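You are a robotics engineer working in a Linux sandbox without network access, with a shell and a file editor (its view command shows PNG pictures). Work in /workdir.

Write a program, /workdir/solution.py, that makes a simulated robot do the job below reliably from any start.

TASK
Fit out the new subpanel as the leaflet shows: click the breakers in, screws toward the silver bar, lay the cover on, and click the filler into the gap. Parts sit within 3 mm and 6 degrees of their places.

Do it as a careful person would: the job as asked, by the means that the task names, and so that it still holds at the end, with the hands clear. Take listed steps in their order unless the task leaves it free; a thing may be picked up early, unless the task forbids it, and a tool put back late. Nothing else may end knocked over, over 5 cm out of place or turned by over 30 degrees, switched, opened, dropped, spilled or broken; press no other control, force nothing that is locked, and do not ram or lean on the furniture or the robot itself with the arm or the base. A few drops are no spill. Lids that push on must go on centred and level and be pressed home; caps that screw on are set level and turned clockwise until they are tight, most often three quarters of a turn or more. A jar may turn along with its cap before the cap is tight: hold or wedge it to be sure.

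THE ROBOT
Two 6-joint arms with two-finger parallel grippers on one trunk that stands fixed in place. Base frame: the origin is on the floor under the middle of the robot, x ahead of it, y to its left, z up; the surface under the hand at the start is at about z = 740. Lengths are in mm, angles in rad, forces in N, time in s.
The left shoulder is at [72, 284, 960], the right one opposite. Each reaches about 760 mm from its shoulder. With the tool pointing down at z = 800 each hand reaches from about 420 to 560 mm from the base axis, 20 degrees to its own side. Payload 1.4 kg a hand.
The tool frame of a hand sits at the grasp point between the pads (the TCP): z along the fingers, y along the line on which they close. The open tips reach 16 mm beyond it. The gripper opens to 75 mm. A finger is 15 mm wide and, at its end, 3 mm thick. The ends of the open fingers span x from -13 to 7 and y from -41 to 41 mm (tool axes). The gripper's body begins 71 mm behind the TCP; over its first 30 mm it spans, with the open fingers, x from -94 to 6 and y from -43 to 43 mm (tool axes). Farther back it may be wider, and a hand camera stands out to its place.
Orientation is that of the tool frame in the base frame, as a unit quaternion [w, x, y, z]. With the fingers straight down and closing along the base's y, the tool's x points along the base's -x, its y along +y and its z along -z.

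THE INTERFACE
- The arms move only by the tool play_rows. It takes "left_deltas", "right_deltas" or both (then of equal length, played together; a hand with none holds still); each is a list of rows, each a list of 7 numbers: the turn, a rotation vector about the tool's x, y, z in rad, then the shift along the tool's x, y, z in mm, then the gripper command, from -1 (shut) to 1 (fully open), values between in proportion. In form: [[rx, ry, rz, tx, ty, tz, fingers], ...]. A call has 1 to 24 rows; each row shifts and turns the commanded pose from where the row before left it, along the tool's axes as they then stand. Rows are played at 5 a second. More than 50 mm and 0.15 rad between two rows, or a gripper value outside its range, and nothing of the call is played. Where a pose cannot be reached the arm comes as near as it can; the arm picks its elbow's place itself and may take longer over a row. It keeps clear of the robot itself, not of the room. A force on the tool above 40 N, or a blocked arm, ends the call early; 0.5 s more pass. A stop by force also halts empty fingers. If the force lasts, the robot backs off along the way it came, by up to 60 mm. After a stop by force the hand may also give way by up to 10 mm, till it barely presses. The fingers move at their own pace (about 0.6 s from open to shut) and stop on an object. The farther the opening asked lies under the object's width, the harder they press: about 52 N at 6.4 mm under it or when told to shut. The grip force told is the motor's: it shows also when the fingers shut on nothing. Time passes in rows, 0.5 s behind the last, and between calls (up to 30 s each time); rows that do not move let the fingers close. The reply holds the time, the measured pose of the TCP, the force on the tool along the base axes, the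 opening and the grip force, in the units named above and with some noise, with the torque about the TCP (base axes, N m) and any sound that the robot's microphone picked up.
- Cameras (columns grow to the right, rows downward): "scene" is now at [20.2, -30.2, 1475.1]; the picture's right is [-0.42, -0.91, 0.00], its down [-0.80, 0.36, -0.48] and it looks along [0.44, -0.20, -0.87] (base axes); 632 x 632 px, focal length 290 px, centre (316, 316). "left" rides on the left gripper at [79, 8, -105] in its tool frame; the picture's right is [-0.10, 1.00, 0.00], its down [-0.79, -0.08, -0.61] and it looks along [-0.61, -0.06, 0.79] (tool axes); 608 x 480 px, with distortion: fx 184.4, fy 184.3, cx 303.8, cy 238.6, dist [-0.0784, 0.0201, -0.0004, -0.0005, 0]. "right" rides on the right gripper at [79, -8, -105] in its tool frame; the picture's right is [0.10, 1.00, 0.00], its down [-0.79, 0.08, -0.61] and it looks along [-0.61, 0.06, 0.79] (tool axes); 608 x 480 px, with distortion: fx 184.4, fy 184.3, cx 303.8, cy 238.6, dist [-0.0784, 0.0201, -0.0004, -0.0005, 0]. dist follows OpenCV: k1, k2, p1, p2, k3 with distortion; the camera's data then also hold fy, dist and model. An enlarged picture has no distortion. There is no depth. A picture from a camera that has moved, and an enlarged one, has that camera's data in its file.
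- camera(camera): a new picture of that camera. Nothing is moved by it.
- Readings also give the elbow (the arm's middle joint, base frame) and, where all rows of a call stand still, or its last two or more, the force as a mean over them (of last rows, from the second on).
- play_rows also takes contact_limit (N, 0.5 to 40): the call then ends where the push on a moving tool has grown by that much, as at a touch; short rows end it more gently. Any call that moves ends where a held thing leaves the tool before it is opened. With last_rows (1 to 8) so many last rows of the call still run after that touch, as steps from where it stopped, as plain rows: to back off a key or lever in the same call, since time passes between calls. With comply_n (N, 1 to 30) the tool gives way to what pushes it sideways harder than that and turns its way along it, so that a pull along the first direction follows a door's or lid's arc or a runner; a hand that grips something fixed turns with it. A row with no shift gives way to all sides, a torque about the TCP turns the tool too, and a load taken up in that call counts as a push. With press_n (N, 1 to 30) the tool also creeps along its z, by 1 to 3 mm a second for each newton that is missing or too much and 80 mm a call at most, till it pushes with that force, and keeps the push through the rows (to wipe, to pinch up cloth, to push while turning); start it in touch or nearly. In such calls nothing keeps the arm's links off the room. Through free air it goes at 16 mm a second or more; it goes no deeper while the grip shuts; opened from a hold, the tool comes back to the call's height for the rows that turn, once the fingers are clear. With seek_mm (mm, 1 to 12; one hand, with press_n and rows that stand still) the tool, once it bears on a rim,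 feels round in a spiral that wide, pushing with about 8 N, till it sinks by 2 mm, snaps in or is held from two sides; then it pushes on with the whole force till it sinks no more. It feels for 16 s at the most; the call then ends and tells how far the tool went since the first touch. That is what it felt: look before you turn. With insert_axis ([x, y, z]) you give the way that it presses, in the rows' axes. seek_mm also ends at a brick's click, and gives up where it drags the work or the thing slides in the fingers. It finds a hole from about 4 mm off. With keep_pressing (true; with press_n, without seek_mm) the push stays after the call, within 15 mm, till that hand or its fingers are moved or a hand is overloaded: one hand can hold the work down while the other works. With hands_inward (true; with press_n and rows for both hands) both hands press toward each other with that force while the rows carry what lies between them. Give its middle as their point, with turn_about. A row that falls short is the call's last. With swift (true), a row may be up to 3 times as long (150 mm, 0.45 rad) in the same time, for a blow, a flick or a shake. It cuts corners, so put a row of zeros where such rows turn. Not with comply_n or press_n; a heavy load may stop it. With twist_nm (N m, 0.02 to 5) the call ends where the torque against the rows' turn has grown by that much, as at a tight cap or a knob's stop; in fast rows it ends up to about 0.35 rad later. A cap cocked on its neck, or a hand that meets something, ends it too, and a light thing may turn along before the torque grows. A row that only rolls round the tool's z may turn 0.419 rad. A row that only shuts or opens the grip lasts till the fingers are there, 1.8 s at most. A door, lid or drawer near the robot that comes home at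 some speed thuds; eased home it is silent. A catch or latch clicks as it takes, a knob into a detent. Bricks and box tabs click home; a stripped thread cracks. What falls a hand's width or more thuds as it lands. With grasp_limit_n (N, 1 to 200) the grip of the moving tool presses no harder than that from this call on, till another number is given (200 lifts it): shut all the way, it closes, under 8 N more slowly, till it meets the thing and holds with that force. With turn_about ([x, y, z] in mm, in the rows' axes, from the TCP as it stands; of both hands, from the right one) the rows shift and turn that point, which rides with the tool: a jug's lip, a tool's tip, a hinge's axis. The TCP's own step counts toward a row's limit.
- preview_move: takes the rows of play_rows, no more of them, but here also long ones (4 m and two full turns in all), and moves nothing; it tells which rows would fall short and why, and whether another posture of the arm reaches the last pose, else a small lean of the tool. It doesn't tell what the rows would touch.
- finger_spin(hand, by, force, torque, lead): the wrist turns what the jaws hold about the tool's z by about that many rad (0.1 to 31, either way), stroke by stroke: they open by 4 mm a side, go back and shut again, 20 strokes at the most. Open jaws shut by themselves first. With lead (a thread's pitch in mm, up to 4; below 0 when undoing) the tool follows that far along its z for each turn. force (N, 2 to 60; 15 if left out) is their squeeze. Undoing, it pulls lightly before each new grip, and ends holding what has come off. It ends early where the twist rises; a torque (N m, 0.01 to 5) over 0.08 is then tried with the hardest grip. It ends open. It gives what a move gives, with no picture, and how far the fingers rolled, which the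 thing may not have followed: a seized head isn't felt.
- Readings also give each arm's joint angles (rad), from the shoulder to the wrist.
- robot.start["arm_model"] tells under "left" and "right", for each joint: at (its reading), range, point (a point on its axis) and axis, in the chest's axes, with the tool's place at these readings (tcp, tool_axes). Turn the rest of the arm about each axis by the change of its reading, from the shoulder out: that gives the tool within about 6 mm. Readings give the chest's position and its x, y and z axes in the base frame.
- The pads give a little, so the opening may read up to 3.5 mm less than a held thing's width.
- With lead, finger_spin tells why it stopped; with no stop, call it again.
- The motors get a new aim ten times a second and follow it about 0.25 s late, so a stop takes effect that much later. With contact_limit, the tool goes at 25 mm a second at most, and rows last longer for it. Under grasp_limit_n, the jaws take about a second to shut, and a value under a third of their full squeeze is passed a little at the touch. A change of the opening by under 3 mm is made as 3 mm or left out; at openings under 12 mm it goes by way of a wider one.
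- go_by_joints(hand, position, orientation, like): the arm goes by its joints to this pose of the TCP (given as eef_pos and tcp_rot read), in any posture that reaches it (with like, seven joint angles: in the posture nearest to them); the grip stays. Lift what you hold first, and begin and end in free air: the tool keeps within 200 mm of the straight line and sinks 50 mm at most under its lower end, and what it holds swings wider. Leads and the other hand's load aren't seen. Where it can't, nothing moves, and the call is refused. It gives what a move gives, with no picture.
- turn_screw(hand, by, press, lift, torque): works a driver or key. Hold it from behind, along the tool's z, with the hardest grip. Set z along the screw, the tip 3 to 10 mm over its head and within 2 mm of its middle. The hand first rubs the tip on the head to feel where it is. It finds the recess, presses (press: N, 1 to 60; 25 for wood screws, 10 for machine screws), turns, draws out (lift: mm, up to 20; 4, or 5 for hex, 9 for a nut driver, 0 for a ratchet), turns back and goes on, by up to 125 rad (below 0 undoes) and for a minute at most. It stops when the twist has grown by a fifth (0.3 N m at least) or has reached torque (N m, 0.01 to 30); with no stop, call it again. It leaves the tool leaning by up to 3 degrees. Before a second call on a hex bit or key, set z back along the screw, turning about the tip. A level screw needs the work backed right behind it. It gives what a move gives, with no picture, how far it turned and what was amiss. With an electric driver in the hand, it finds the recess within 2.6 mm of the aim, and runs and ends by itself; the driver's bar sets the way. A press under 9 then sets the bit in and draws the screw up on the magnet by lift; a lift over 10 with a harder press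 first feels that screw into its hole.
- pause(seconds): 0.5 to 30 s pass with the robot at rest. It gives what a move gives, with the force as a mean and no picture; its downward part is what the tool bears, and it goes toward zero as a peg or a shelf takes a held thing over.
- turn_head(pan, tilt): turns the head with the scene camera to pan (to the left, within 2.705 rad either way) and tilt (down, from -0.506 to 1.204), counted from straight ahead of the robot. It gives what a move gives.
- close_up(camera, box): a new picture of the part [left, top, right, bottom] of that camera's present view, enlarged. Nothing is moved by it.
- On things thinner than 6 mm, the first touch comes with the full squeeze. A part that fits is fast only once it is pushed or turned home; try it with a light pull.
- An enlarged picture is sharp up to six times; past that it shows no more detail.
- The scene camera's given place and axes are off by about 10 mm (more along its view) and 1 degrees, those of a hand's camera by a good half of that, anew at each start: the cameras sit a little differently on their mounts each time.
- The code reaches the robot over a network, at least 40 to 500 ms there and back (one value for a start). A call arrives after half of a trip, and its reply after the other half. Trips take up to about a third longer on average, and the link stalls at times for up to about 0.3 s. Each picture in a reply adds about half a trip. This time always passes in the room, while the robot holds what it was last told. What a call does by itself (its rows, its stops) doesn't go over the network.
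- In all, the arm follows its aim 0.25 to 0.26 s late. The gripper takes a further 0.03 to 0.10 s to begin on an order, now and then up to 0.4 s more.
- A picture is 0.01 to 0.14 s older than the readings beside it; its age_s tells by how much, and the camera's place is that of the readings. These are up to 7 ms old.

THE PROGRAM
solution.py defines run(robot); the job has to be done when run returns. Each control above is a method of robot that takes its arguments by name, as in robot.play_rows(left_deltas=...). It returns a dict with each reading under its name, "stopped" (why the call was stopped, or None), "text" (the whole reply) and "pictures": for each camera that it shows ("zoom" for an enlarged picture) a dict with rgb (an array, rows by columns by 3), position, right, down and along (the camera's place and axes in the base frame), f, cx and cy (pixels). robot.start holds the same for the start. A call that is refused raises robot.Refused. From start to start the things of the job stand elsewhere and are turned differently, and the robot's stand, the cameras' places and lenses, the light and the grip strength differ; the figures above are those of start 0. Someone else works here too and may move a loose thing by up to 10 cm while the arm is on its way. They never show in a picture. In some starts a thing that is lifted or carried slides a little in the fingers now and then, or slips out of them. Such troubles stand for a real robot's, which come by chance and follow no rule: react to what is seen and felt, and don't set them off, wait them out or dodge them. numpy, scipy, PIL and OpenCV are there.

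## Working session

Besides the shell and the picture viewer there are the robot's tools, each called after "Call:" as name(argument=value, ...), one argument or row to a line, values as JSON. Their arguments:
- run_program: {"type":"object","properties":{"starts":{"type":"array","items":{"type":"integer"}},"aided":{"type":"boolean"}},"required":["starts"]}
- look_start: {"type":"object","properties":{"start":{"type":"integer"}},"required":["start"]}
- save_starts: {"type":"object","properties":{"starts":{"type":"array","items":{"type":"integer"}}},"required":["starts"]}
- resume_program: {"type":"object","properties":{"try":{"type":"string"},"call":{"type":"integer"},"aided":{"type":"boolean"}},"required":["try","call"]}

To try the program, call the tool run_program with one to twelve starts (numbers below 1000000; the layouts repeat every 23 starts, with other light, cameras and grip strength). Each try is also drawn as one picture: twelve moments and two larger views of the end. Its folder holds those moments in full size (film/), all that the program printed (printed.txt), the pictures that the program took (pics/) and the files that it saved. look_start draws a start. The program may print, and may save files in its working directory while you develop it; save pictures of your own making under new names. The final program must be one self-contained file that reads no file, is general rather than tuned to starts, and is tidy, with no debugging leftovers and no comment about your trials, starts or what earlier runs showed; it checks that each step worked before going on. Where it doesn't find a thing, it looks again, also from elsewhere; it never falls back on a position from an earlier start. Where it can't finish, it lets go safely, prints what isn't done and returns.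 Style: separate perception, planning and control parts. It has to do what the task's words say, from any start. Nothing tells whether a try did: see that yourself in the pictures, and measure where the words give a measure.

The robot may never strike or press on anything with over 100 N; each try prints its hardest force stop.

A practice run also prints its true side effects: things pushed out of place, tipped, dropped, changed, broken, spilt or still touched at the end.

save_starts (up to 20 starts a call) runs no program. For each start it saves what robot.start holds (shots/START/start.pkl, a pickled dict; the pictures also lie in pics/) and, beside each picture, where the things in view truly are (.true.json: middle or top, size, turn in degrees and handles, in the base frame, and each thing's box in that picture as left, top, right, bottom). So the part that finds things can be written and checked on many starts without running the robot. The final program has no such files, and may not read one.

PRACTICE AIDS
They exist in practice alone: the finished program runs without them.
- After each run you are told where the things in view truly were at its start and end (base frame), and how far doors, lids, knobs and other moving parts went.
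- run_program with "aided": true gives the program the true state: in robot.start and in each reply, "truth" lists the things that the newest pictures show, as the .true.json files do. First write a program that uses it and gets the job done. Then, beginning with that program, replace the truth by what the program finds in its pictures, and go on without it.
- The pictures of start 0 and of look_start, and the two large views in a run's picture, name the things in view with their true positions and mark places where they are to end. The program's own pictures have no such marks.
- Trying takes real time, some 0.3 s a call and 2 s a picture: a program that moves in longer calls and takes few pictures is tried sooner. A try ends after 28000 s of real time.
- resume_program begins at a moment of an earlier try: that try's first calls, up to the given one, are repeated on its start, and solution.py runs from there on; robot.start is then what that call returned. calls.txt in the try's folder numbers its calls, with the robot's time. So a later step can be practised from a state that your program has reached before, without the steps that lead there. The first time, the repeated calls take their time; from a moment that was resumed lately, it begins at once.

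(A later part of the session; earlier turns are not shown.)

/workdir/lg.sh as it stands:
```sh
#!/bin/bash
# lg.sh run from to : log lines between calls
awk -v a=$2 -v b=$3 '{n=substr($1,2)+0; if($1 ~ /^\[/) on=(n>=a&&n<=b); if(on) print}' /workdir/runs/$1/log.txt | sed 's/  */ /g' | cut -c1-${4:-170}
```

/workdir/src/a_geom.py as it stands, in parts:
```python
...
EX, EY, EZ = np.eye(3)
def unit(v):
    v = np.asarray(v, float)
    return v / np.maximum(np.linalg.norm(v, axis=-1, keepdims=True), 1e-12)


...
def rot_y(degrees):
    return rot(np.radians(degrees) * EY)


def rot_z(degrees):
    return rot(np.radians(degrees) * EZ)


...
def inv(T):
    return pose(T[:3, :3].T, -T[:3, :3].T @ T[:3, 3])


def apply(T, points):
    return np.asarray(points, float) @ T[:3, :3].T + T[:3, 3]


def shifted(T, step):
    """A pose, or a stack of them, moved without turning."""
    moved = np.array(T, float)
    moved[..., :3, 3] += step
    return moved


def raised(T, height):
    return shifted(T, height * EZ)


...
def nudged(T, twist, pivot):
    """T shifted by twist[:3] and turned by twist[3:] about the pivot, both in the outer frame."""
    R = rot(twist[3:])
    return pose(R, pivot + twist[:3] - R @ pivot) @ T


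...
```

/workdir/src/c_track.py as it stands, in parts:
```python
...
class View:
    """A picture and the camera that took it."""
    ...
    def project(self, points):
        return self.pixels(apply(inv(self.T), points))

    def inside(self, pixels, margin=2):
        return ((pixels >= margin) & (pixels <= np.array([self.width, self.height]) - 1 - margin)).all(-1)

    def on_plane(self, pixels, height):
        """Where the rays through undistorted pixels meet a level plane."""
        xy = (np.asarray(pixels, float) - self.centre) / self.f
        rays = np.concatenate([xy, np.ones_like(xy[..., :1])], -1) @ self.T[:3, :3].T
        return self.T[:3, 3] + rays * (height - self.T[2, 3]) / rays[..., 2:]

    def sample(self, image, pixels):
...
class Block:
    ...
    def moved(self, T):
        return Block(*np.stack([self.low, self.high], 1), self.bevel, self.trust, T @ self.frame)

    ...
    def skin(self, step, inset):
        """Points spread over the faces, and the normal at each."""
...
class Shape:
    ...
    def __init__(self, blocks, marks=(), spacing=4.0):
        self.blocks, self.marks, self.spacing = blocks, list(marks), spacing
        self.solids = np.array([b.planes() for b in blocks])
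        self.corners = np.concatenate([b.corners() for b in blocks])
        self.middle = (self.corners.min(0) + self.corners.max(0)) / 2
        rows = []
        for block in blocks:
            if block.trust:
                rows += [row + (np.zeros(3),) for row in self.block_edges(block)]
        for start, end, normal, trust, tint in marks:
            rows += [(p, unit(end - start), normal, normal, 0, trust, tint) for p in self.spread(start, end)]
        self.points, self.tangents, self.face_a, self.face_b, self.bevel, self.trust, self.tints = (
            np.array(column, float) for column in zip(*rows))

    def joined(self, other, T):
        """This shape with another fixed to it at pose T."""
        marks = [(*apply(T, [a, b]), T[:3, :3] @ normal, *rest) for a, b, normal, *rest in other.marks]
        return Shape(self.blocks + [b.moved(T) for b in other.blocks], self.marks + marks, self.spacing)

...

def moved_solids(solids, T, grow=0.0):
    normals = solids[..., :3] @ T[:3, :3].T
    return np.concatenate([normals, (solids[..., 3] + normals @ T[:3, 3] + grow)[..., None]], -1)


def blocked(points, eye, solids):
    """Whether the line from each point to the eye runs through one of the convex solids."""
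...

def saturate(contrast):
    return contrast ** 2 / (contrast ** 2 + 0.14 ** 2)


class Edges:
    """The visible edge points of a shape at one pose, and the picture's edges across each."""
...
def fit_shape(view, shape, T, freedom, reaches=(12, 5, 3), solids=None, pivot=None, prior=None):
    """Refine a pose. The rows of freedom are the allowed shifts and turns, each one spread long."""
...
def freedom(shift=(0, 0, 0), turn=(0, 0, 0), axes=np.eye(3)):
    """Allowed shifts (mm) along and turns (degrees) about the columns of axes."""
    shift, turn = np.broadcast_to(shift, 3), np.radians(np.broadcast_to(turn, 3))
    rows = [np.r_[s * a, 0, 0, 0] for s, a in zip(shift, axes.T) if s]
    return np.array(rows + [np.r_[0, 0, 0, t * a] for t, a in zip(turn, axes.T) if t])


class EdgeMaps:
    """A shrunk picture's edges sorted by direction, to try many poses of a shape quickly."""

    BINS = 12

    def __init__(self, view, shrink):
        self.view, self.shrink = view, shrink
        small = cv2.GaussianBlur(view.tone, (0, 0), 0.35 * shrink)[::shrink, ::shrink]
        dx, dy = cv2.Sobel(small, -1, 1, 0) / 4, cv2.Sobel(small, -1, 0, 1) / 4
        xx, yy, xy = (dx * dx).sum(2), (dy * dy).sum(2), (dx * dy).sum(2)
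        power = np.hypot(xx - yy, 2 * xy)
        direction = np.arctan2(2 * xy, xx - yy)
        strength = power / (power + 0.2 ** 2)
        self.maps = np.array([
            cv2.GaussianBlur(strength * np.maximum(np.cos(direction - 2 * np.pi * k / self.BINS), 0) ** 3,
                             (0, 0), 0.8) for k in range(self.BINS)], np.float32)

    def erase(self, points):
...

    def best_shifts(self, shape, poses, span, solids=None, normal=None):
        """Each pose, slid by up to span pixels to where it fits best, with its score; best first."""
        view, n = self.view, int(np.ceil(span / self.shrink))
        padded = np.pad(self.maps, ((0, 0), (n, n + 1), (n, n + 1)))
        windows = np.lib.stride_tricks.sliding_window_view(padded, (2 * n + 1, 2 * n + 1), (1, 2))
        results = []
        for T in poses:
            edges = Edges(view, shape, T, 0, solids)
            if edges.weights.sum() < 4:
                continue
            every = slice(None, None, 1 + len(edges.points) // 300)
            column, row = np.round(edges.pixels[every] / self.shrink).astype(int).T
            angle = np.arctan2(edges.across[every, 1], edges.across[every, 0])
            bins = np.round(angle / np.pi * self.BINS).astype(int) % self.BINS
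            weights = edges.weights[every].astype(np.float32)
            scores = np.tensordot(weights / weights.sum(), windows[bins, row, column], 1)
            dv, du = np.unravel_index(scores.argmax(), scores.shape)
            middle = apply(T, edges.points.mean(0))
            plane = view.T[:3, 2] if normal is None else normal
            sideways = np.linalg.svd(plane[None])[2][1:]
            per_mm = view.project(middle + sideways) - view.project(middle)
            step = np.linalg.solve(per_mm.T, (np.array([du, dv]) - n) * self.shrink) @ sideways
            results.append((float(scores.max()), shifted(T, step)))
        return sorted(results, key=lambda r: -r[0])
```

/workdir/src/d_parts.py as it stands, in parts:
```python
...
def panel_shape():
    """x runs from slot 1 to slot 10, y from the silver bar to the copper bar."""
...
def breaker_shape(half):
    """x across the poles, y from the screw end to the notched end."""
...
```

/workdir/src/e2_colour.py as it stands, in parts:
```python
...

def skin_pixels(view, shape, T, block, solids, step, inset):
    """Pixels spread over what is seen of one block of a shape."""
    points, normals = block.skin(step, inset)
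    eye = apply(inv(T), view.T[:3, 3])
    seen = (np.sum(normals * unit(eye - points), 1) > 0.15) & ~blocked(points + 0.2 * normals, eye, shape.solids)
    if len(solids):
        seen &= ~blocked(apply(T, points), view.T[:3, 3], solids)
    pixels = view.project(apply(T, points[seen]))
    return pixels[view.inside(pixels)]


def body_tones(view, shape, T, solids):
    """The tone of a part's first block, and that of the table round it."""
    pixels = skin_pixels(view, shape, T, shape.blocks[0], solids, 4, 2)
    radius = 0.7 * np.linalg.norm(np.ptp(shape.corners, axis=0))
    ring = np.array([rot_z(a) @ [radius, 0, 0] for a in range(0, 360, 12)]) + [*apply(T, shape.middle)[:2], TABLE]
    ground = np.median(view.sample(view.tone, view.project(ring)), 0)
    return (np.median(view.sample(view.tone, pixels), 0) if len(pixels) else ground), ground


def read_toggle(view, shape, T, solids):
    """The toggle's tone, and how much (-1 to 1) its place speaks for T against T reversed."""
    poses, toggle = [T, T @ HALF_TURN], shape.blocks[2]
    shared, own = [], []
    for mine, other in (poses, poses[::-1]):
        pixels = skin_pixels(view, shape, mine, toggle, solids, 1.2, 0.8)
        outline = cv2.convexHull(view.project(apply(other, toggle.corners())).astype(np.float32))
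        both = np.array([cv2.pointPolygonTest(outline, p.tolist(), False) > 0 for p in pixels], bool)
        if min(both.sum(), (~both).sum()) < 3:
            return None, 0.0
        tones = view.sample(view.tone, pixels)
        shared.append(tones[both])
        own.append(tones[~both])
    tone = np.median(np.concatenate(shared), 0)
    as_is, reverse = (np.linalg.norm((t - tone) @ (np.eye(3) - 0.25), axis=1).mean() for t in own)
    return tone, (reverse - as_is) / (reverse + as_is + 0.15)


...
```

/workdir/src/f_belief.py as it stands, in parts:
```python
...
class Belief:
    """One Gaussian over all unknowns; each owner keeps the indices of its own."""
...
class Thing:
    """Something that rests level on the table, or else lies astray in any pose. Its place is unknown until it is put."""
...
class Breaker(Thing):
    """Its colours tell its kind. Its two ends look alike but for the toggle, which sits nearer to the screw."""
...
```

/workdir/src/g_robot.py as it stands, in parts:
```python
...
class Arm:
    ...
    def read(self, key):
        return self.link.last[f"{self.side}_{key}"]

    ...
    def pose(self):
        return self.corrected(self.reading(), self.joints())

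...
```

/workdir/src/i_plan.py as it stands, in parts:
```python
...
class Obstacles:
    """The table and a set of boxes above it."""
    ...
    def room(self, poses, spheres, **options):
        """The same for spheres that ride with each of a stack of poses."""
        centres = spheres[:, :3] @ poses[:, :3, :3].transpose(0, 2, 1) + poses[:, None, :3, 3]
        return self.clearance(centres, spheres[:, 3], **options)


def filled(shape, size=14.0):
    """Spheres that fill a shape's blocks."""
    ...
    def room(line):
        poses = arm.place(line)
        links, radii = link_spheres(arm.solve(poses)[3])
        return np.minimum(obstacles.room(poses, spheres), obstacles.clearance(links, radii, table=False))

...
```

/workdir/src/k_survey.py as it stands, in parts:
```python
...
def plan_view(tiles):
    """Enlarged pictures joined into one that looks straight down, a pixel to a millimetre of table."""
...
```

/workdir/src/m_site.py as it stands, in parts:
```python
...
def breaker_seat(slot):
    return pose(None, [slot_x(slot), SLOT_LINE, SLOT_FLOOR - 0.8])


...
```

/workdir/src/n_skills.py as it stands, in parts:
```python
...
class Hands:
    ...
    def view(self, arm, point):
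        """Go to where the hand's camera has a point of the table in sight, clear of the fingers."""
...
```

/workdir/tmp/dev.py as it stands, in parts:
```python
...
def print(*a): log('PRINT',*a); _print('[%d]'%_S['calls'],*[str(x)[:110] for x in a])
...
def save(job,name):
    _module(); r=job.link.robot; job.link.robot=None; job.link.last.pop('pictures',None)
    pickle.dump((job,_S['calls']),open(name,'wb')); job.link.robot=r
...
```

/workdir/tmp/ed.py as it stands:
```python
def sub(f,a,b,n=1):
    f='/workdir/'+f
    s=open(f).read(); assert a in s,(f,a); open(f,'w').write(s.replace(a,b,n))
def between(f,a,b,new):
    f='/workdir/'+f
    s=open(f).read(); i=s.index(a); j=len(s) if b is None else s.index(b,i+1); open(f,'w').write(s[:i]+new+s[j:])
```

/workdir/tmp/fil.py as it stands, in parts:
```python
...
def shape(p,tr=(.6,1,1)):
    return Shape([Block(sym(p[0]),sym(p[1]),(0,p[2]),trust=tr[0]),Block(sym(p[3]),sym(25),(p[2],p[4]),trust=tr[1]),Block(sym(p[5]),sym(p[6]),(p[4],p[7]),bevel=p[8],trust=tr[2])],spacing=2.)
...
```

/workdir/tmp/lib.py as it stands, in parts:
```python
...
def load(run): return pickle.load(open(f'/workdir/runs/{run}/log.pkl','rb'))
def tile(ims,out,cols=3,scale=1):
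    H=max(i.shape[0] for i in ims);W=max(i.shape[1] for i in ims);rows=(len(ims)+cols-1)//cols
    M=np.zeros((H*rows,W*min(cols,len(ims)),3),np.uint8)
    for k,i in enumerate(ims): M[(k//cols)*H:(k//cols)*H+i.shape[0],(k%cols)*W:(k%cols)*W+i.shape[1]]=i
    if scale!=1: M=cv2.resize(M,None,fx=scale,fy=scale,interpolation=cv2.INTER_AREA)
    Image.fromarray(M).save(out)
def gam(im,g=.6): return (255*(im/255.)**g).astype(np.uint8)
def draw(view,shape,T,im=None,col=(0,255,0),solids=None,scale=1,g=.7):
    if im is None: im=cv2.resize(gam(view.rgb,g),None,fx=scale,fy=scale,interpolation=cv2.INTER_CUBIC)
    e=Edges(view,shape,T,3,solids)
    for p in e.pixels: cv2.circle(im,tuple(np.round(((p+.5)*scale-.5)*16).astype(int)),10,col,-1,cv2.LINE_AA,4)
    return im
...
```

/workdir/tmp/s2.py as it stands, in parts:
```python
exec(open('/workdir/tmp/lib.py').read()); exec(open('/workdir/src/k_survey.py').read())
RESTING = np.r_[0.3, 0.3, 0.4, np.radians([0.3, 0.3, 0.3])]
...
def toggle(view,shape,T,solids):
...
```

View /workdir/runs/030_start6/film.png

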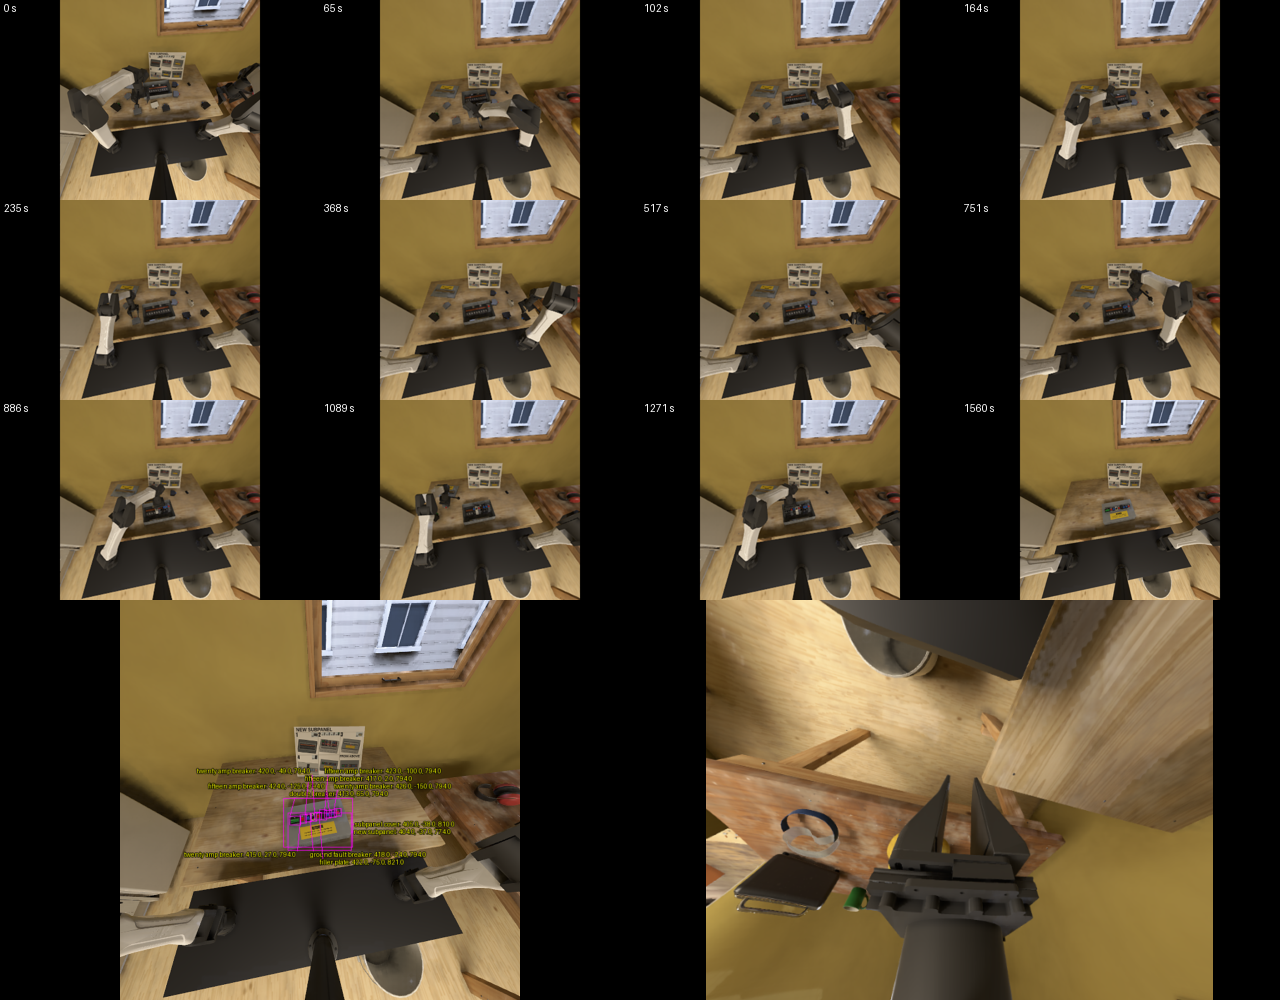

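```bash
cd /workdir; ./lg.sh 030_start6 455 490 150; echo; ./lg.sh 030_start7 105 145 150; echo; ./lg.sh 030_start7 745 775 150
```

```text
[455 644] inhand #76 sc 0.61 least 0.56 merit 0.61 moved [ 0. -0.1 -0. ] 0.3deg off nominal [ 0.3 -0.1 1.2] [ 0.2 -0.8 -0.6] 
[460 650] feel left -2.4 [-4.2, 0.1, 22.2]
[461 650] bear 1.5 [0.4, -0.4, 5.9] [-0.15, -0.16, -0.06] 
[462 652] opening 58 -> 58.3 [0.5, -0.1, 0.1]
[464 654] look right twenty #77 sc 0.67 least 0.62 merit 0.67 moved [0.4 0.1 0.2] 0.4deg sure 1.6 0.40 col t0.1 f6.3 g4.8 d7.2 
[464 654] pick right twenty N+45/171 [ 316.7 -322.8 752.6]
[467 663] path end error 21.2 mm 51.7 deg right [ 247.9 -326.5 912.6] [ 245.8 -345.5 917.5] [ 249.2 -324.7 914.9] 12 [-0.45, -0.45, 2.5, 0.74, 1.18, 0
[468 664] path end error 49.0 mm 102.0 deg right [ 247.4 -347.2 918.7] [ 278.5 -360.4 931.3] [ 249.2 -324.7 914.9] 12 [-0.45, -0.45, 2.5, 0.74, 1.18, 
[469 665] path end error 100.3 mm 91.0 deg right [ 282.1 -362.9 919.6] [ 290.3 -368.4 834.5] [ 249.2 -324.7 914.9] 7 [-0.45, -0.45, 2.5, 0.74, 1.18, 0
[470 666] path end error 31.0 mm 33.9 deg right [ 246.2 -323.2 922.9] [ 231.9 -328.8 940.3] [ 249.2 -324.7 914.9] 12 [-0.45, -0.45, 2.5, 0.74, 1.18, 0
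[471 666] path end error 37.5 mm 83.0 deg right [ 233.4 -331.4 938.3] [ 266.6 -357.8 917.7] [ 249.2 -324.7 914.9] 12 [-0.45, -0.45, 2.5, 0.74, 1.18, 0
[472 667] path end error 100.3 mm 91.0 deg right [ 270.9 -359.6 916. ] [ 290.3 -368.4 834.5] [ 249.2 -324.7 914.9] 10 [-0.45, -0.45, 2.5, 0.74, 1.18, 
[473 668] path end error 31.0 mm 33.9 deg right [ 246.2 -323.2 922.9] [ 231.9 -328.8 940.3] [ 249.2 -324.7 914.9] 12 [-0.45, -0.45, 2.5, 0.74, 1.18, 0
[474 669] path end error 37.4 mm 83.0 deg right [ 233.4 -331.4 938.3] [ 266.6 -357.8 917.7] [ 249.2 -324.8 914.9] 12 [-0.45, -0.45, 2.5, 0.74, 1.18, 0
[475 670] path end error 100.3 mm 91.0 deg right [ 270.9 -359.6 916. ] [ 290.3 -368.4 834.5] [ 249.2 -324.8 914.9] 10 [-0.45, -0.45, 2.5, 0.74, 1.18, 
[475 670] PRINT Setback: no free way for the right hand
[477 674] path end error 12.0 mm 3.2 deg right [ 247.2 -349.1 921.3] [ 64.9 -535.6 993.3] [ 72.8 -543. 998.2] 12 [-1.46, 0.01, 1.73, 1.4, 1.53, 0.1] [
[487 676] look head leaflet #77 sc 0.83 least 0.72 merit 0.82 moved [ 1.2 6.4 -1.8] 0.6deg 
[487 676] look head panel #77 sc 0.77 least 0.76 merit 0.76 moved [-2.9 1.6 -0.9] 0.5deg 
[487 676] look head cover #77 sc 0.68 least 0.67 merit 0.67 moved [ 0.4 0.1 -0.6] 0.2deg 
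[487 676] look head filler #77 sc 0.80 least 0.76 merit 0.80 moved [-0. -0. -0.] 0.0deg 
[487 676] look head double #77 sc 0.88 least 0.82 merit 0.88 moved [-0. -0. 0.1] 0.1deg sure 0.2 0.40 
[487 676] look head twenty #77 sc 0.72 least 0.69 merit 0.72 moved [-3.5 0.2 -0. ] 0.2deg sure 2.0 0.40 
[487 676] look head fifteen #77 sc 0.84 least 0.82 merit 0.83 moved [0. 0. 0.] 0.2deg sure 0.9 0.40 
[487 676] look head ground fault #77 sc 0.72 least 0.66 merit 0.72 moved [-2.2 -1.4 -0.1] 0.2deg sure 1.5 0.40 
[487 676] look head twenty #77 sc 0.66 least 0.65 merit 0.66 moved [ 0.1 0. -0. ] 0.1deg sure 0.8 0.40 
[487 676] survey [('lea', [860, -187]), ('pan', [396, -39]), ('cov', [778, 348]), ('fil', [623, -443]), ('dou', [414, 402]), ('twe', [314, -323]), ('f
[487 676] pick right twenty N+45/171 [ 314.2 -322.8 752.6]
[490 692] look right twenty #78 sc 0.73 least 0.67 merit 0.72 moved [ 0.3 -3. -1.3] 1.2deg sure 2.4 0.40 col t1.0 f7.3 g5.9 d8.1 

[111 167] feel left 0.9 [-3.8, -0.9, -1.1]
[111 167] lowered [-0.4 0.3 0.9] [ 0.1 -0.2 0. ] F [-3.8, -0.9, -1.1]
[112 168] bear 6.0 [2.1, -0.1, 6.6] [-0.14, 0.07, 0.07] [ 1.9 3.2 -0.8] [ 0.6 -0.7 0.1]
[113 169] bear 8.5 [-5.3, -3.2, 6.7] [-0.01, 0.06, 0.05] [ 1.5 3.1 -1.6] [ 0.9 -0.8 0.2]
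[114 170] bear 11.0 [-2.1, -2.1, 10.4] [-0.07, 0.02, 0.05] [ 1.4 4.8 -3.1] [ 1.4 -1.1 0.3]
[115 171] ! right None ['heard: snap'] [0.0, 0.2, 14.7] 41.2
[115 171] bear 13.5 [0.0, 0.2, 14.7] [-0.31, -0.36, -0.52] [ 1.7 6.1 -4.2] [ 1.7 -1.2 0.2]
[116 172] bear 0.0 [-4.5, -4.1, 2.4] [0.45, -0.38, -0.03] [ 2.2 4. -1.7] [ 1.2 -1. 0.4]
[117 172] bear -1.0 [4.7, 2.0, 1.2] [0.0, 0.68, 0.58] [ 1.6 3.9 -1. ] [ 1.2 -1. 0.3]
[118 173] bear -1.0 [6.8, 3.2, -3.7] [0.34, 0.15, 0.29] [2. 2.9 0.4] [ 1. -1. 0.3]
[119 174] bear -1.0 [10.5, 2.6, -1.7] [-0.23, 0.87, 0.69] [0.1 1.2 0.2] [ 0.6 -0.5 0. ]
[119 174] pressed 1 [0.1 1.2 0.2] [ 0.6 -0.5 0. ] F [10.5, 2.6, -1.7]
[120 175] opening 58 -> 58.2 [-2.4, -0.9, 0.8]
[121 177] STEP fit_breaker9 real 159
[121 177] pick right fifteen H/231 [ 446.1 -418.4 752.6]
[125 193] look right fifteen #19 sc 0.68 least 0.63 merit 0.68 moved [ 3. -1.9 -1.6] 0.8deg sure 0.5 0.40 col t6.6 f0.6 g5.3 d3.9 
[128 195] look right fifteen #20 sc 0.02 least 0.02 merit 0.02 moved [ 0.1 -0.1 -0.3] 0.1deg sure 0.5 0.40 T:[75. 36.] tilt90 FAILED
[129 196] opening 68 -> 68.2 [-0.5, -0.8, 1.1]
[130 198] PRINT Setback: the fifteen is not where it was
[142 205] look head leaflet #20 sc 0.80 least 0.73 merit 0.79 moved [-13.9 1.6 -0.8] 0.4deg 
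[142 205] look head panel #20 sc 0.72 least 0.69 merit 0.72 moved [0.2 0.3 0.3] 0.5deg 
[142 205] look head cover #20 sc 0.74 least 0.71 merit 0.73 moved [ 0.4 0.1 -0.7] 0.3deg 
[142 205] look head filler #20 sc 0.85 least 0.81 merit 0.85 moved [ 0. -0. -0.] 0.0deg 
[142 205] look head double #20 sc 0.78 least 0.75 merit 0.78 moved [-0. -0. 0.] 0.1deg sure 0.6 0.40 
[142 205] look head twenty #20 sc 0.73 least 0.71 merit 0.73 moved [ 0. -0. -0.1] 0.0deg sure 0.4 0.40 
[142 205] look head ground fault #20 sc 0.84 least 0.81 merit 0.84 moved [ 0. 0. -0.] 0.1deg sure 0.6 0.40 
[142 205] look head fifteen #20 sc 0.83 least 0.76 merit 0.83 moved [ 0.1 -0.2 -0.3] 0.1deg sure 0.9 0.40 
[142 205] look head fifteen #20 sc 0.75 least 0.74 merit 0.75 moved [ 0. 0. -0.] 0.1deg sure 0.7 0.40 
[142 205] look head twenty #20 sc 0.50 least 0.35 merit 0.50 moved [ 0. -0.1 -0. ] 0.2deg sure 0.0 0.40 
[142 205] look_near [ 448.3 -418.6 752.6]
[145 214] look right fifteen #21 sc 0.74 least 0.69 merit 0.74 moved [ 0.7 -0. -1.8] 0.5deg sure 0.5 0.30 col t4.9 f1.2 g3.6 d3.5 
[145 214] survey [('lea', [846, -144]), ('pan', [554, -115]), ('cov', [699, 343]), ('fil', [553, -315]), ('dou', [482, 399]), ('twe', [311, -313]), ('
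[145 214] pick right fifteen N+90/209 [ 379.6 -552.2 752.6]

[746 977] feel left 0.0 [-1.6, 0.5, 0.0]
[746 977] lowered [-1.4 0.4 0. ] [0.1 0.1 0.1] F [-1.6, 0.5, 0.0]
[747 978] bear 6.0 [-3.7, -1.2, 2.9] [-0.09, 0.01, 0.01] [-0.4 1.3 -1. ] [ 0.2 -0.1 0.1]
[748 978] bear 8.5 [5.4, -3.4, 9.7] [-0.22, 0.04, -0.04] [-0.7 3. -2.2] [-0.1 -0.7 0.4]
[749 979] bear 11.0 [3.2, -1.2, 7.8] [-0.15, 0.1, 0.03] [-2.7 0.4 -2.2] [ 0.3 -0.6 -0.2]
[750 980] bear 13.5 [2.0, -0.5, 11.1] [-0.11, 0.13, 0.12] [-3.4 0.3 -3.2] [ 0.5 -0.6 -0.5]
[751 981] bear 16.0 [1.7, -2.0, 13.8] [-0.11, 0.18, 0.09] [-4.6 0.1 -3.8] [ 0.5 -0.5 -0.7]
[752 982] bear 18.5 [2.0, -0.8, 15.8] [-0.05, 0.19, 0.25] [-4.6 0.3 -4.4] [ 0.9 -1. -1. ]
[753 982] ! right None ['heard: snap'] [-1.7, 0.8, 18.9] 41.5
[753 982] bear 21.0 [-1.7, 0.8, 18.9] [-0.69, -0.07, -0.33] [-5.3 0.6 -5.8] [ 0.9 -1.1 -1. ]
[754 983] bear 0.0 [-5.8, -0.2, 5.8] [0.72, -0.24, -0.01] [-3.2 0.2 -3.3] [ 0.5 -1. -0.8]
[755 984] bear -1.0 [-3.1, 0.4, 2.6] [0.46, -0.29, -0.19] [-2.6 0.3 -2.6] [ 0.4 -0.9 -0.7]
[756 985] bear -1.0 [-0.9, -0.6, -0.8] [0.6, 0.02, 0.04] [-1.5 0.8 -1.8] [ 0.5 -1. -0.6]
[756 985] pressed 6 [-1.5 0.8 -1.8] [ 0.5 -1. -0.6] F [-0.9, -0.6, -0.8]
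[757 987] opening 58 -> 58.2 [2.7, -1.2, 4.4]
[758 989] STEP fit_breaker3 real 774
[758 989] pick left twenty H/200 [158.2 466.6 752.6]
[763 999] look left twenty #118 sc 0.39 least 0.35 merit 0.31 moved [-31.8 -1.5 -0.2] 1.0deg sure 0.0 0.40 T:[ 183. -214.] tilt90 FAILED
[763 999] PRINT Setback: the twenty is not where it was
[774 1003] look head leaflet #118 sc 0.81 least 0.73 merit 0.80 moved [ 0.5 -0.1 -0.3] 0.3deg 
[774 1003] look head panel #118 sc 0.71 least 0.69 merit 0.70 moved [-0.1 -3.5 0.3] 0.4deg 
[774 1003] look head cover #118 sc 0.73 least 0.71 merit 0.73 moved [ 0.2 0.1 -0.5] 0.3deg 
[774 1003] look head filler #118 sc 0.85 least 0.82 merit 0.85 moved [-0. 0. -0.] 0.0deg 
[774 1003] look head double #118 sc 0.78 least 0.75 merit 0.78 moved [-0. -0. 0.] 0.1deg sure 1.0 0.40 
[774 1003] look_near [158.2 466.6 752.6]
```

```bash
cd /workdir; ./lg.sh 030_start7 0 30 150 | cut -c1-140 | head -24; ls runs/030_start7/pics | head -30 | tr '\n' ' '; cat runs/030_start7/pics/$(ls runs/030_start7/pics | grep zoom | grep json | head -1) | tr -d ' \n' | cut -c1-500
```

```text
[0 0] STEP prepare real 0
[11 9] look head panel #0 sc 0.73 least 0.71 merit 0.73 moved [-1.5 0.3 10.3] 0.6deg 
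[11 9] look head cover #0 sc 0.74 least 0.71 merit 0.71 moved [ 0.5 0.2 -5.6] 0.1deg 
[11 9] look head fifteen #0 sc 0.84 least 0.78 merit 0.84 moved [-0.2 0.2 -0.4] 0.1deg sure 0.3 0.30 
[11 9] look head twenty #0 sc 0.74 least 0.72 merit 0.74 moved [ 0.2 -0.3 -0.3] 0.1deg sure 0.2 0.28 
[11 9] look head fifteen #0 sc 0.84 least 0.77 merit 0.84 moved [ 0. -0.4 -0.7] 0.1deg sure 0.5 0.31 
[11 9] look head fifteen #0 sc 0.74 least 0.72 merit 0.74 moved [ 0.6 -0.7 -0.3] 0.2deg sure 0.4 0.29 
[11 9] look head ground fault #0 sc 0.84 least 0.81 merit 0.84 moved [-0.2 -0.4 -0. ] 0.1deg sure 0.3 0.31 
[11 9] look head twenty #0 sc 0.66 least 0.61 merit 0.65 moved [ 0. -0.4 -0.2] 0.2deg sure 0.3 0.25 
[11 9] look head double #0 sc 0.78 least 0.75 merit 0.78 moved [-0.7 -0.6 0. ] 0.1deg sure 0.3 0.22 
[11 9] look head twenty #0 sc 0.55 least 0.40 merit 0.55 moved [-0.3 -0.8 -0. ] 0.0deg sure 0.0 0.25 
[11 9] look head filler #0 sc 0.85 least 0.82 merit 0.85 moved [ 0. -0. -0.] 0.1deg 
[11 9] survey [('lea', [860, -146]), ('pan', [558, -111]), ('cov', [704, 346]), ('fil', [556, -311]), ('dou', [486, 402]), ('twe', [315, -30
[14 32] mount left True [-0.4 2.1 -4.9] 0.5
[15 32] look left panel #1 sc 0.69 least 0.66 merit 0.68 moved [-17.3 0.8 -7.1] 3.0deg 
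[19 36] look left panel #2 sc 0.68 least 0.65 merit 0.68 moved [-0.9 1.4 0.5] 0.5deg 
[26 52] mount right True [ 3.8 -5.3 -15.3] 0.2
[27 52] look right panel #3 sc 0.67 least 0.65 merit 0.64 moved [-0.2 3.4 9.9] 4.4deg 
[30 56] look right panel #4 sc 0.69 least 0.67 merit 0.69 moved [-0. -2.7 -0.8] 0.8deg 
[30 56] STEP make_panel_handy real 61
[30 56] STEP fit_breaker10 real 64
[30 56] pick left twenty N+58/152 [349.3 -6.8 752.6]
000_left.json 000_left.png 000_right.json 000_right.png 000_scene.json 000_scene.png 005_zoom.json 005_zoom.png 006_zoom.json 006_zoom.png 007_zoom.json 007_zoom.png 008_zoom.json 008_zoom.png 009_zoom.json 009_zoom.png 010_zoom.json 010_zoom.png 011_zoom.json 011_zoom.png 012_zoom.json 012_zoom.png 016_zoom.json 016_zoom.png 017_zoom.json 017_zoom.png 022_zoom.json 022_zoom.png 031_zoom.json 031_zoom.png {"position":[34.4,-12.2,1484.0],"right":[-0.1503,-0.9886,0.0],"down":[-0.8048,0.1224,-0.5808],"along":[0.5742,-0.0873,-0.814],"f":1107.5,"cx":1174.8,"cy":513.0,"age_s":0.041}
```

```bash
cd /workdir; ls -t tmp/*.py | head -30 | tr '\n' ' '; cat > tmp/sv.py <<'E'
exec(open('/workdir/tmp/lib.py').read())
def pic(path):
    d=json.load(open(path[:-4]+'.json')); d['rgb']=np.array(Image.open(path).convert('RGB')); return d
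def surveys(run):
    fs=sorted(glob.glob(f'/workdir/runs/{run}/pics/*_zoom.png'),key=lambda f:int(f.split('/')[-1].split('_')[0]))
    hs=[f for f in fs if json.load(open(f[:-4]+'.json'))['position'][2]>1400]
    return [hs[k:k+8] for k in range(0,len(hs),8)]
if __name__=='__main__':
    plan=plan_view([View(pic(f)) for f in surveys(sys.argv[1])[int(sys.argv[2])]])
    Image.fromarray(cv2.resize(gam(plan.rgb,.75),None,fx=.7,fy=.7,interpolation=cv2.INTER_AREA)).save('/workdir/tmp/a.png')
E
python tmp/sv.py 030_start7 0
```

```text
tmp/t1.py tmp/offc.py tmp/off.py tmp/ls_lay.py tmp/cfg.py tmp/dev.py tmp/ed.py tmp/fil.py tmp/ex1.py tmp/exp1.py tmp/lib.py tmp/s3.py tmp/s4.py tmp/s2.py tmp/s1.py tmp/p2.py tmp/p1.py tmp/maps.py tmp/p.py tmp/t.py tmp/arm0.py tmp/probe_base.py 
```

View /workdir/tmp/a.png

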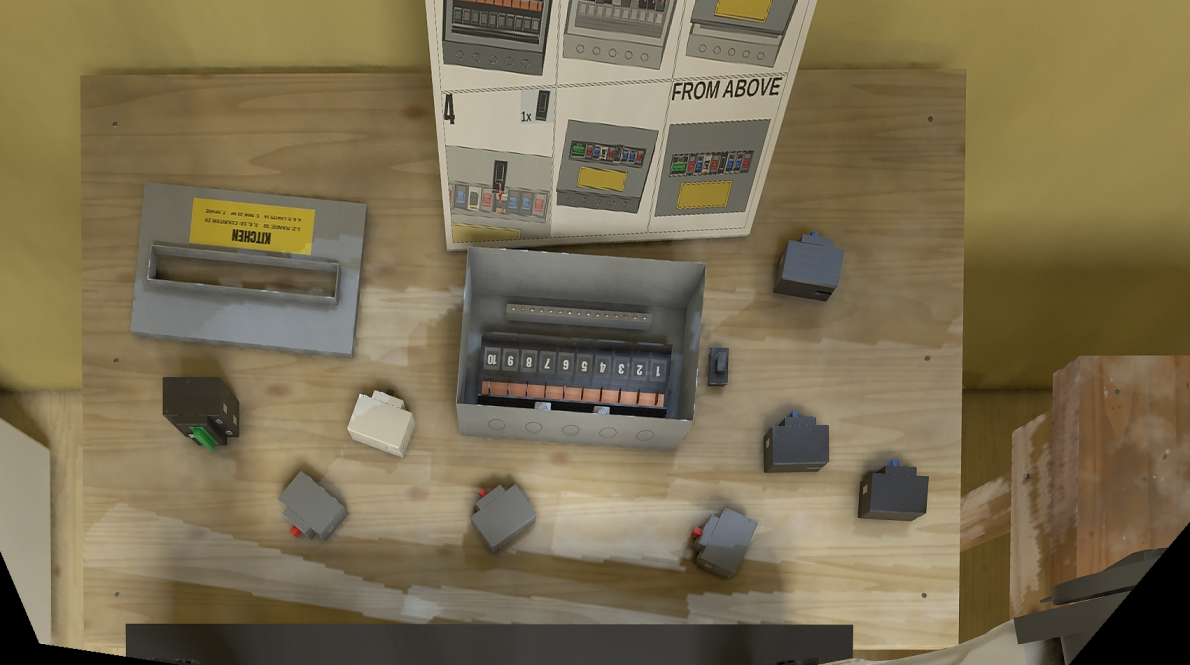

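```bash
cd /workdir; cat > tmp/t1.py <<'E'
exec(open('/workdir/tmp/sv.py').read().split("if __name__")[0])
S=surveys('025_start3'); print([s[0].split('/')[-1] for s in S])
s=S[-1]
plan=plan_view([View(pic(f)) for f in s])
Image.fromarray(cv2.resize(gam(plan.rgb,.75)[450:800,520:1000],None,fx=1.6,fy=1.6,interpolation=cv2.INTER_CUBIC)).save('/workdir/tmp/a.png')
E
python tmp/t1.py; grep -n "slipped" runs/025_start3/log.txt; ./lg.sh 025_start3 490 519 170 | tail -12
```

```text
['006_zoom.png', '125_zoom.png', '320_zoom.png', '559_zoom.png', '597_zoom.png', '639_zoom.png', '671_zoom.png', '684_zoom.png', '1013_zoom.png', '1033_zoom.png', '1055_zoom.png', '1074_zoom.png', '1094_zoom.png', '1112_zoom.png', '1124_zoom.png', '1136_zoom.png', '1147_zoom.png', '1159_zoom.png', '1175_zoom.png', '1195_zoom.png', '1218_zoom.png', '1238_zoom.png']
48:[98 155] PRINT Setback: the double slipped out of the fingers
131:[278 400] PRINT Setback: the twenty slipped out of the fingers
250:[507 719] PRINT Setback: the ground fault slipped out of the fingers
[506 714] install right ground fault N+35/107
[507 719] ! right stopped in row 16 (right hand): the held thing left the tool; the commanded pose is now the measured one [] [-1.6, -0.3, -0.7] 0.0
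[507 719] PRINT Setback: the ground fault slipped out of the fingers
[518 730] look head leaflet #78 sc 0.84 least 0.71 merit 0.83 moved [ 0.2 0. -0.3] 0.3deg 
[518 730] look head panel #78 sc 0.75 least 0.74 merit 0.74 moved [-0.5 2.6 0.1] 0.4deg 
[518 730] look head cover #78 sc 0.64 least 0.60 merit 0.64 moved [ 0.1 0. -0.5] 0.2deg 
[518 730] look head filler #78 sc 0.74 least 0.70 merit 0.74 moved [-0. 0. -0.] 0.1deg 
[518 730] look head twenty #78 sc 0.58 least 0.52 merit 0.58 moved [-0. 0. 0.] 0.2deg sure 0.22 
[518 730] look head fifteen #78 sc 0.82 least 0.75 merit 0.82 moved [ 0.1 -0. -0.1] 0.0deg sure 0.94 
[518 730] look head fifteen #78 sc 0.85 least 0.77 merit 0.85 moved [ 0. -0. -0.1] 0.1deg sure 1.27 
[518 730] look head twenty #78 sc 0.69 least 0.67 merit 0.69 moved [ 0. -0. 0.1] 0.1deg sure 2.01 
[518 730] look_near [482.3 -24.1 960.8]
```

View /workdir/tmp/a.png

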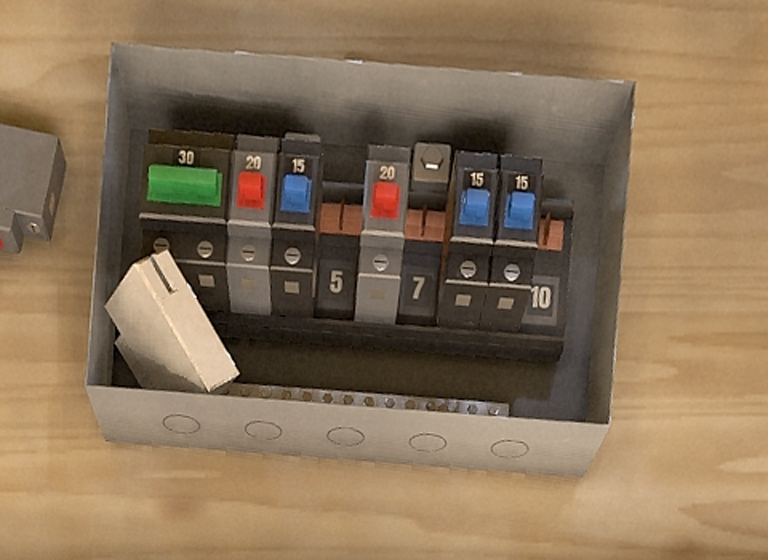

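```bash
cd /workdir; python - <<'E'
exec(open('tmp/ed.py').read())
# edge maps: a last map that counts against any edge
sub('src/c_track.py','''        self.maps = np.array([
            cv2.GaussianBlur(strength * np.maximum(np.cos(direction - 2 * np.pi * k / self.BINS), 0) ** 3,
                             (0, 0), 0.8) for k in range(self.BINS)], np.float32)
''','''        shares = [np.maximum(np.cos(direction - 2 * np.pi * k / self.BINS), 0) ** 3 for k in range(self.BINS)]
        self.maps = np.array([cv2.GaussianBlur(strength * share, (0, 0), 0.8) for share in shares] + [-strength], np.float32)
''')
sub('src/c_track.py','''sorted by direction, to try many poses of a shape quickly."""''','''sorted by direction, to try many poses of a shape quickly. The last map counts against any edge."""''')
sub('src/c_track.py','''    def best_shifts(self, shape, poses, span, solids=None, normal=None):
        """Each pose, slid by up to span pixels to where it fits best, with its score; best first."""
''','''    def best_shifts(self, shape, poses, span, solids=None, normal=None, plain=0.0):
        """Each pose, slid by up to span pixels to where it fits best, with its score; best first.

        With plain, edges within the shape's faces count against it by that weight.
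        """
''')
sub('src/c_track.py','''            column, row = np.round(edges.pixels[every] / self.shrink).astype(int).T
            angle = np.arctan2(edges.across[every, 1], edges.across[every, 0])
            bins = np.round(angle / np.pi * self.BINS).astype(int) % self.BINS
            weights = edges.weights[every].astype(np.float32)
            scores = np.tensordot(weights / weights.sum(), windows[bins, row, column], 1)
''','''            pixels, weights = edges.pixels[every], edges.weights[every] / edges.weights[every].sum()
            angle = np.arctan2(edges.across[every, 1], edges.across[every, 0])
            bins = np.round(angle / np.pi * self.BINS).astype(int) % self.BINS
            if plain:
                inner = face_pixels(view, shape, T, shape.plain, solids)
                pixels, bins = np.concatenate([pixels, inner]), np.r_[bins, [self.BINS] * len(inner)].astype(int)
                weights = np.r_[weights, [plain / (len(inner) + 1)] * len(inner)]
            column, row = np.round(pixels / self.shrink).astype(int).T
            scores = np.tensordot(weights.astype(np.float32), windows[bins, row, column], 1)
''')
sub('src/c_track.py','''        self.points, self.tangents, self.face_a,''','''        self.plain = blocks[0].skin(0.3 * np.median(blocks[0].half), 0.5 * blocks[0].half.min())
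        self.points, self.tangents, self.face_a,''')
sub('src/c_track.py','''def saturate(contrast):''','''def face_pixels(view, shape, T, skin, solids):
    """The pixels of those points on a shape's faces that are seen."""
    points, normals = skin
    eye = apply(inv(T), view.T[:3, 3])
    points = (points + 0.2 * normals)[np.sum(normals * unit(eye - points), 1) > 0.15]
    seen = ~blocked(points, eye, shape.solids)
    if solids is not None and len(solids):
        seen &= ~blocked(apply(T, points), view.T[:3, 3], solids)
    pixels = view.project(apply(T, points[seen]))
    return pixels[view.inside(pixels)]


def saturate(contrast):''')
between('src/e2_colour.py','def skin_pixels','def body_tones','')
sub('src/e2_colour.py','skin_pixels(view, shape, T, shape.blocks[0], solids, 4, 2)','face_pixels(view, shape, T, shape.blocks[0].skin(4, 2), solids)')
sub('src/e2_colour.py','skin_pixels(view, shape, mine, toggle, solids, 1.2, 0.8)','face_pixels(view, shape, mine, toggle.skin(1.2, 0.8), solids)')
open('src/k_survey.py','a').write('''

def ways_to_lie(step=12.0):
    """Turns spread evenly over all that there are."""
    count = int(4 * np.pi / np.radians(step) ** 2)
    tilts = np.degrees(np.arccos(1 - 2 * (np.arange(count) + 0.5) / count))
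    leans = [rot_y(tilt) @ rot_z(137.508 * k) for k, tilt in enumerate(tilts)]
    return np.array([rot_z(yaw) @ lean for lean in leans for yaw in np.arange(0, 360, step)])


class Hunt:
    """One search of a picture for a thing that has fallen, and may lie in any pose on top of others."""

    def __init__(self, view, thing, solids, room):
        self.view, self.shape, self.solids, self.room = view, thing.shape, solids, room
        self.eye, self.size = view.T[:3, 3], np.linalg.norm(np.ptp(thing.shape.corners, axis=0))
        turns = ways_to_lie()
        self.turns = turns[turns[:, 2, 2] > 0.75] if thing.kind == "cover" else turns[turns[:, 2, 0] > 0]

    def borne(self, T):
        """The poses along the line of sight through one pose at which something bears the thing."""
        ray = unit(apply(T, self.shape.middle) - self.eye)
        poses = np.array([shifted(T, d * ray) for d in np.arange(-110, 100, 5)])
        free = self.room(poses) > -0.04 * self.size
        return poses[:-1][free[:-1] & ~free[1:]]

    def clutter(self, maps, T):
        """How much of the faces is crossed by edges."""
        inner = face_pixels(self.view, self.shape, T, self.shape.plain, self.solids)
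        return -self.view.sample(maps.maps[-1], inner / maps.shrink).mean() if len(inner) > 3 else 1.0

    def finds(self, point, span):
        """Scores and poses of what may be the thing within a span of a point; best first."""
        scale = self.view.f[0] / np.linalg.norm(point - self.eye)
        coarse, fine = EdgeMaps(self.view, max(2, round(scale * self.size / 34))), EdgeMaps(self.view, 2)
        poses, finds = [pose(R, point - R @ self.shape.middle) for R in self.turns], []
        for _, T in coarse.best_shifts(self.shape, poses, scale * span, plain=0.5)[:150]:
            middle = apply(T, self.shape.middle)
            swing = np.cross(unit(point - self.eye), unit(middle - self.eye))
            for start in self.borne(nudged(T, np.r_[0, 0, 0, swing], middle)):
                fit = fit_shape(self.view, self.shape, start, freedom(0.05 * self.size, 7),
                                (2 * coarse.shrink, coarse.shrink + 1, 4, 3), self.solids)
                if self.room(fit.T[None])[0] > -0.07 * self.size:
                    finds.append((min(fit.score, 1.25 * fit.least) - 0.5 * self.clutter(fine, fit.T), fit.T))
        kept = []
        for score, T in sorted(finds, key=lambda f: -f[0]):
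            if all(mismatch(self.shape, T, other) > 0.08 * self.size for _, other in kept):
                kept.append((score, T))
        return kept
''')
sub('src/c_track.py','''def moved_solids(''','''def mismatch(shape, A, B):
    """How far a shape's corners at one pose lie from the nearest of them at another, at the most."""
    return np.linalg.norm(apply(A, shape.corners)[:, None] - apply(B, shape.corners), axis=-1).min(1).max()


def moved_solids(''')
E
cat > tmp/t1.py <<'E'
exec(open('/workdir/tmp/sv.py').read().split("if __name__")[0])
s=surveys('025_start3')[3]; tiles=[View(pic(f)) for f in s]; plan=plan_view(tiles)
B=Belief(); P=Thing(B,'panel',panel_shape()); G=Breaker(B,'ground fault',breaker_shape(12.6))
for sl in (1.5,3,4): P.shape=P.shape.joined(breaker_shape(25.2 if sl==1.5 else 12.6),breaker_seat(sl))
em=EdgeMaps(plan,3); c=em.best_shifts(P.shape,[pose(rot_z(a),[480,-50,740]) for a in range(-100,-84,2)],60,None,EZ)
f=max((fit_shape(plan,P.shape,T,freedom((8,8,10),(1,1,3))) for _,T in c[:3]),key=lambda f:f.score); print(f.score,f.T[:3,3])
# close-up from the plan view
eye=plan.T[:3,3]; pt=apply(f.T,[0,0,45]); z=unit(pt-eye); x=unit(np.cross(z,EZ)); y=np.cross(z,x)
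v=View(dict(f=1300,cx=316,cy=316,position=eye,right=x,down=y,along=z,rgb=np.zeros((632,632,3),np.uint8)))
cs=np.array([[0,0],[632,0],[632,632],[0,632]],np.float32); H=cv2.getPerspectiveTransform(plan.project(v.on_plane(cs,740)).astype(np.float32),cs)
v=View(dict(f=1300,cx=316,cy=316,position=eye,right=x,down=y,along=z,rgb=cv2.warpPerspective(plan.rgb,H,(632,632),flags=cv2.INTER_CUBIC)))
ob=Obstacles([b.moved(f.T) for b in P.shape.blocks]); body=filled(G.shape,20)
t0=time.time(); h=Hunt(v,G,moved_solids(P.shape.solids,f.T,1.),lambda poses:ob.room(poses,body)); F=h.finds(pt,170); print(len(h.turns),'%.0fs'%(time.time()-t0))
for sc,T in F[:6]: print('%.2f'%sc,apply(T,G.shape.middle),T[2,:3])
tile([draw(v,G.shape,T,solids=h.solids)[120:520,60:580] for _,T in F[:4]],'tmp/a.png',2,.8)
E
python tmp/t1.py
```

```text
0.74739894520937 [468.97 -43.06 725.21]
4290 18s
0.50 [424.79  56.01 779.48] [ 0.27 -0.37 -0.89]
0.46 [424.53  61.45 773.43] [ 0.12 -0.36 -0.92]
0.43 [427.76  69.43 771.08] [-0.02 -0.52 -0.86]
0.42 [425.33  64.91 784.16] [ 0.12 -0.55 -0.82]
0.39 [424.26  63.52 799.54] [ 0.21 -0.97  0.11]
0.36 [425.94  74.93 771.72] [ 0.13 -0.98 -0.17]
```

View /workdir/tmp/a.png

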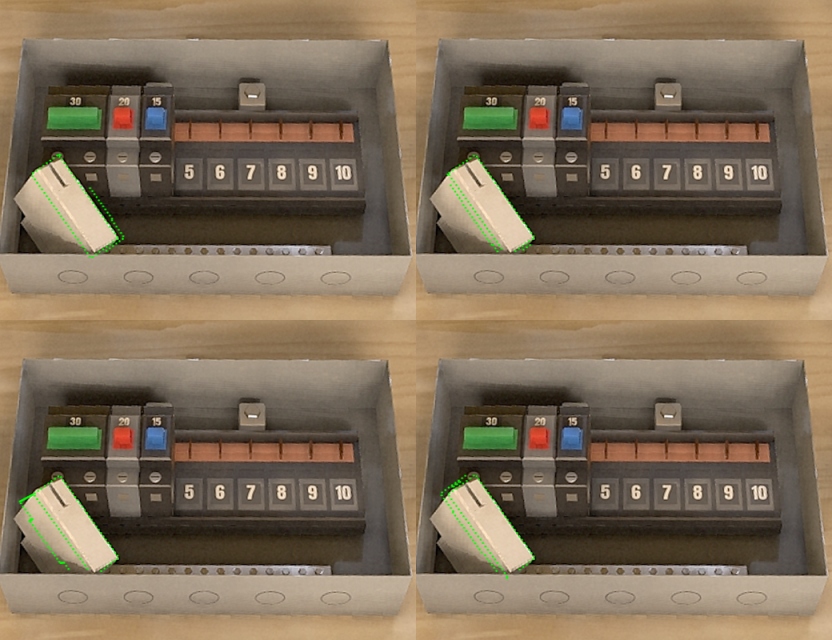

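```bash
cd /workdir; python - <<'E'
exec(open('tmp/ed.py').read())
sub('tmp/t1.py',"ob=Obstacles(","dz=740-f.T[2,3]; v.T=raised(v.T,dz); f.T=raised(f.T,dz); pt=pt+dz*EZ\nob=Obstacles(")
sub('tmp/t1.py',"print('%.2f'%sc,","print('%.2f'%sc,(lambda q:'%.2f %.2f n %.0f cl %.2f'%(q.score,q.least,Edges(v,G.shape,T,3,h.solids).weights.sum(),h.clutter(EdgeMaps(v,2),T)))(fit_shape(v,G.shape,T,freedom(1,1),(3,),h.solids)),")
sub('tmp/t1.py',"F[:6]","F[:8]")
E
python tmp/t1.py
```

```text
0.74739894520937 [468.97 -43.06 725.21]
4290 20s
0.50 0.41 0.32 n 73 cl 0.15 [424.79  56.01 794.27] [ 0.27 -0.37 -0.89]
0.46 0.52 0.47 n 74 cl 0.15 [424.53  61.45 788.22] [ 0.12 -0.36 -0.92]
0.43 0.52 0.50 n 81 cl 0.22 [427.76  69.43 785.87] [-0.02 -0.52 -0.86]
0.42 0.48 0.46 n 87 cl 0.15 [425.33  64.91 798.95] [ 0.12 -0.55 -0.82]
0.39 0.47 0.39 n 104 cl 0.19 [424.26  63.52 814.33] [ 0.21 -0.97  0.11]
0.36 0.43 0.33 n 55 cl 0.12 [410.56  46.42 786.79] [ 0.13  0.87 -0.48]
0.36 0.41 0.32 n 91 cl 0.05 [425.52  62.26 795.9 ] [ 0.15 -0.87  0.47]
0.35 0.49 0.40 n 117 cl 0.28 [427.84  75.39 783.31] [ 0.13 -0.98 -0.17]
```

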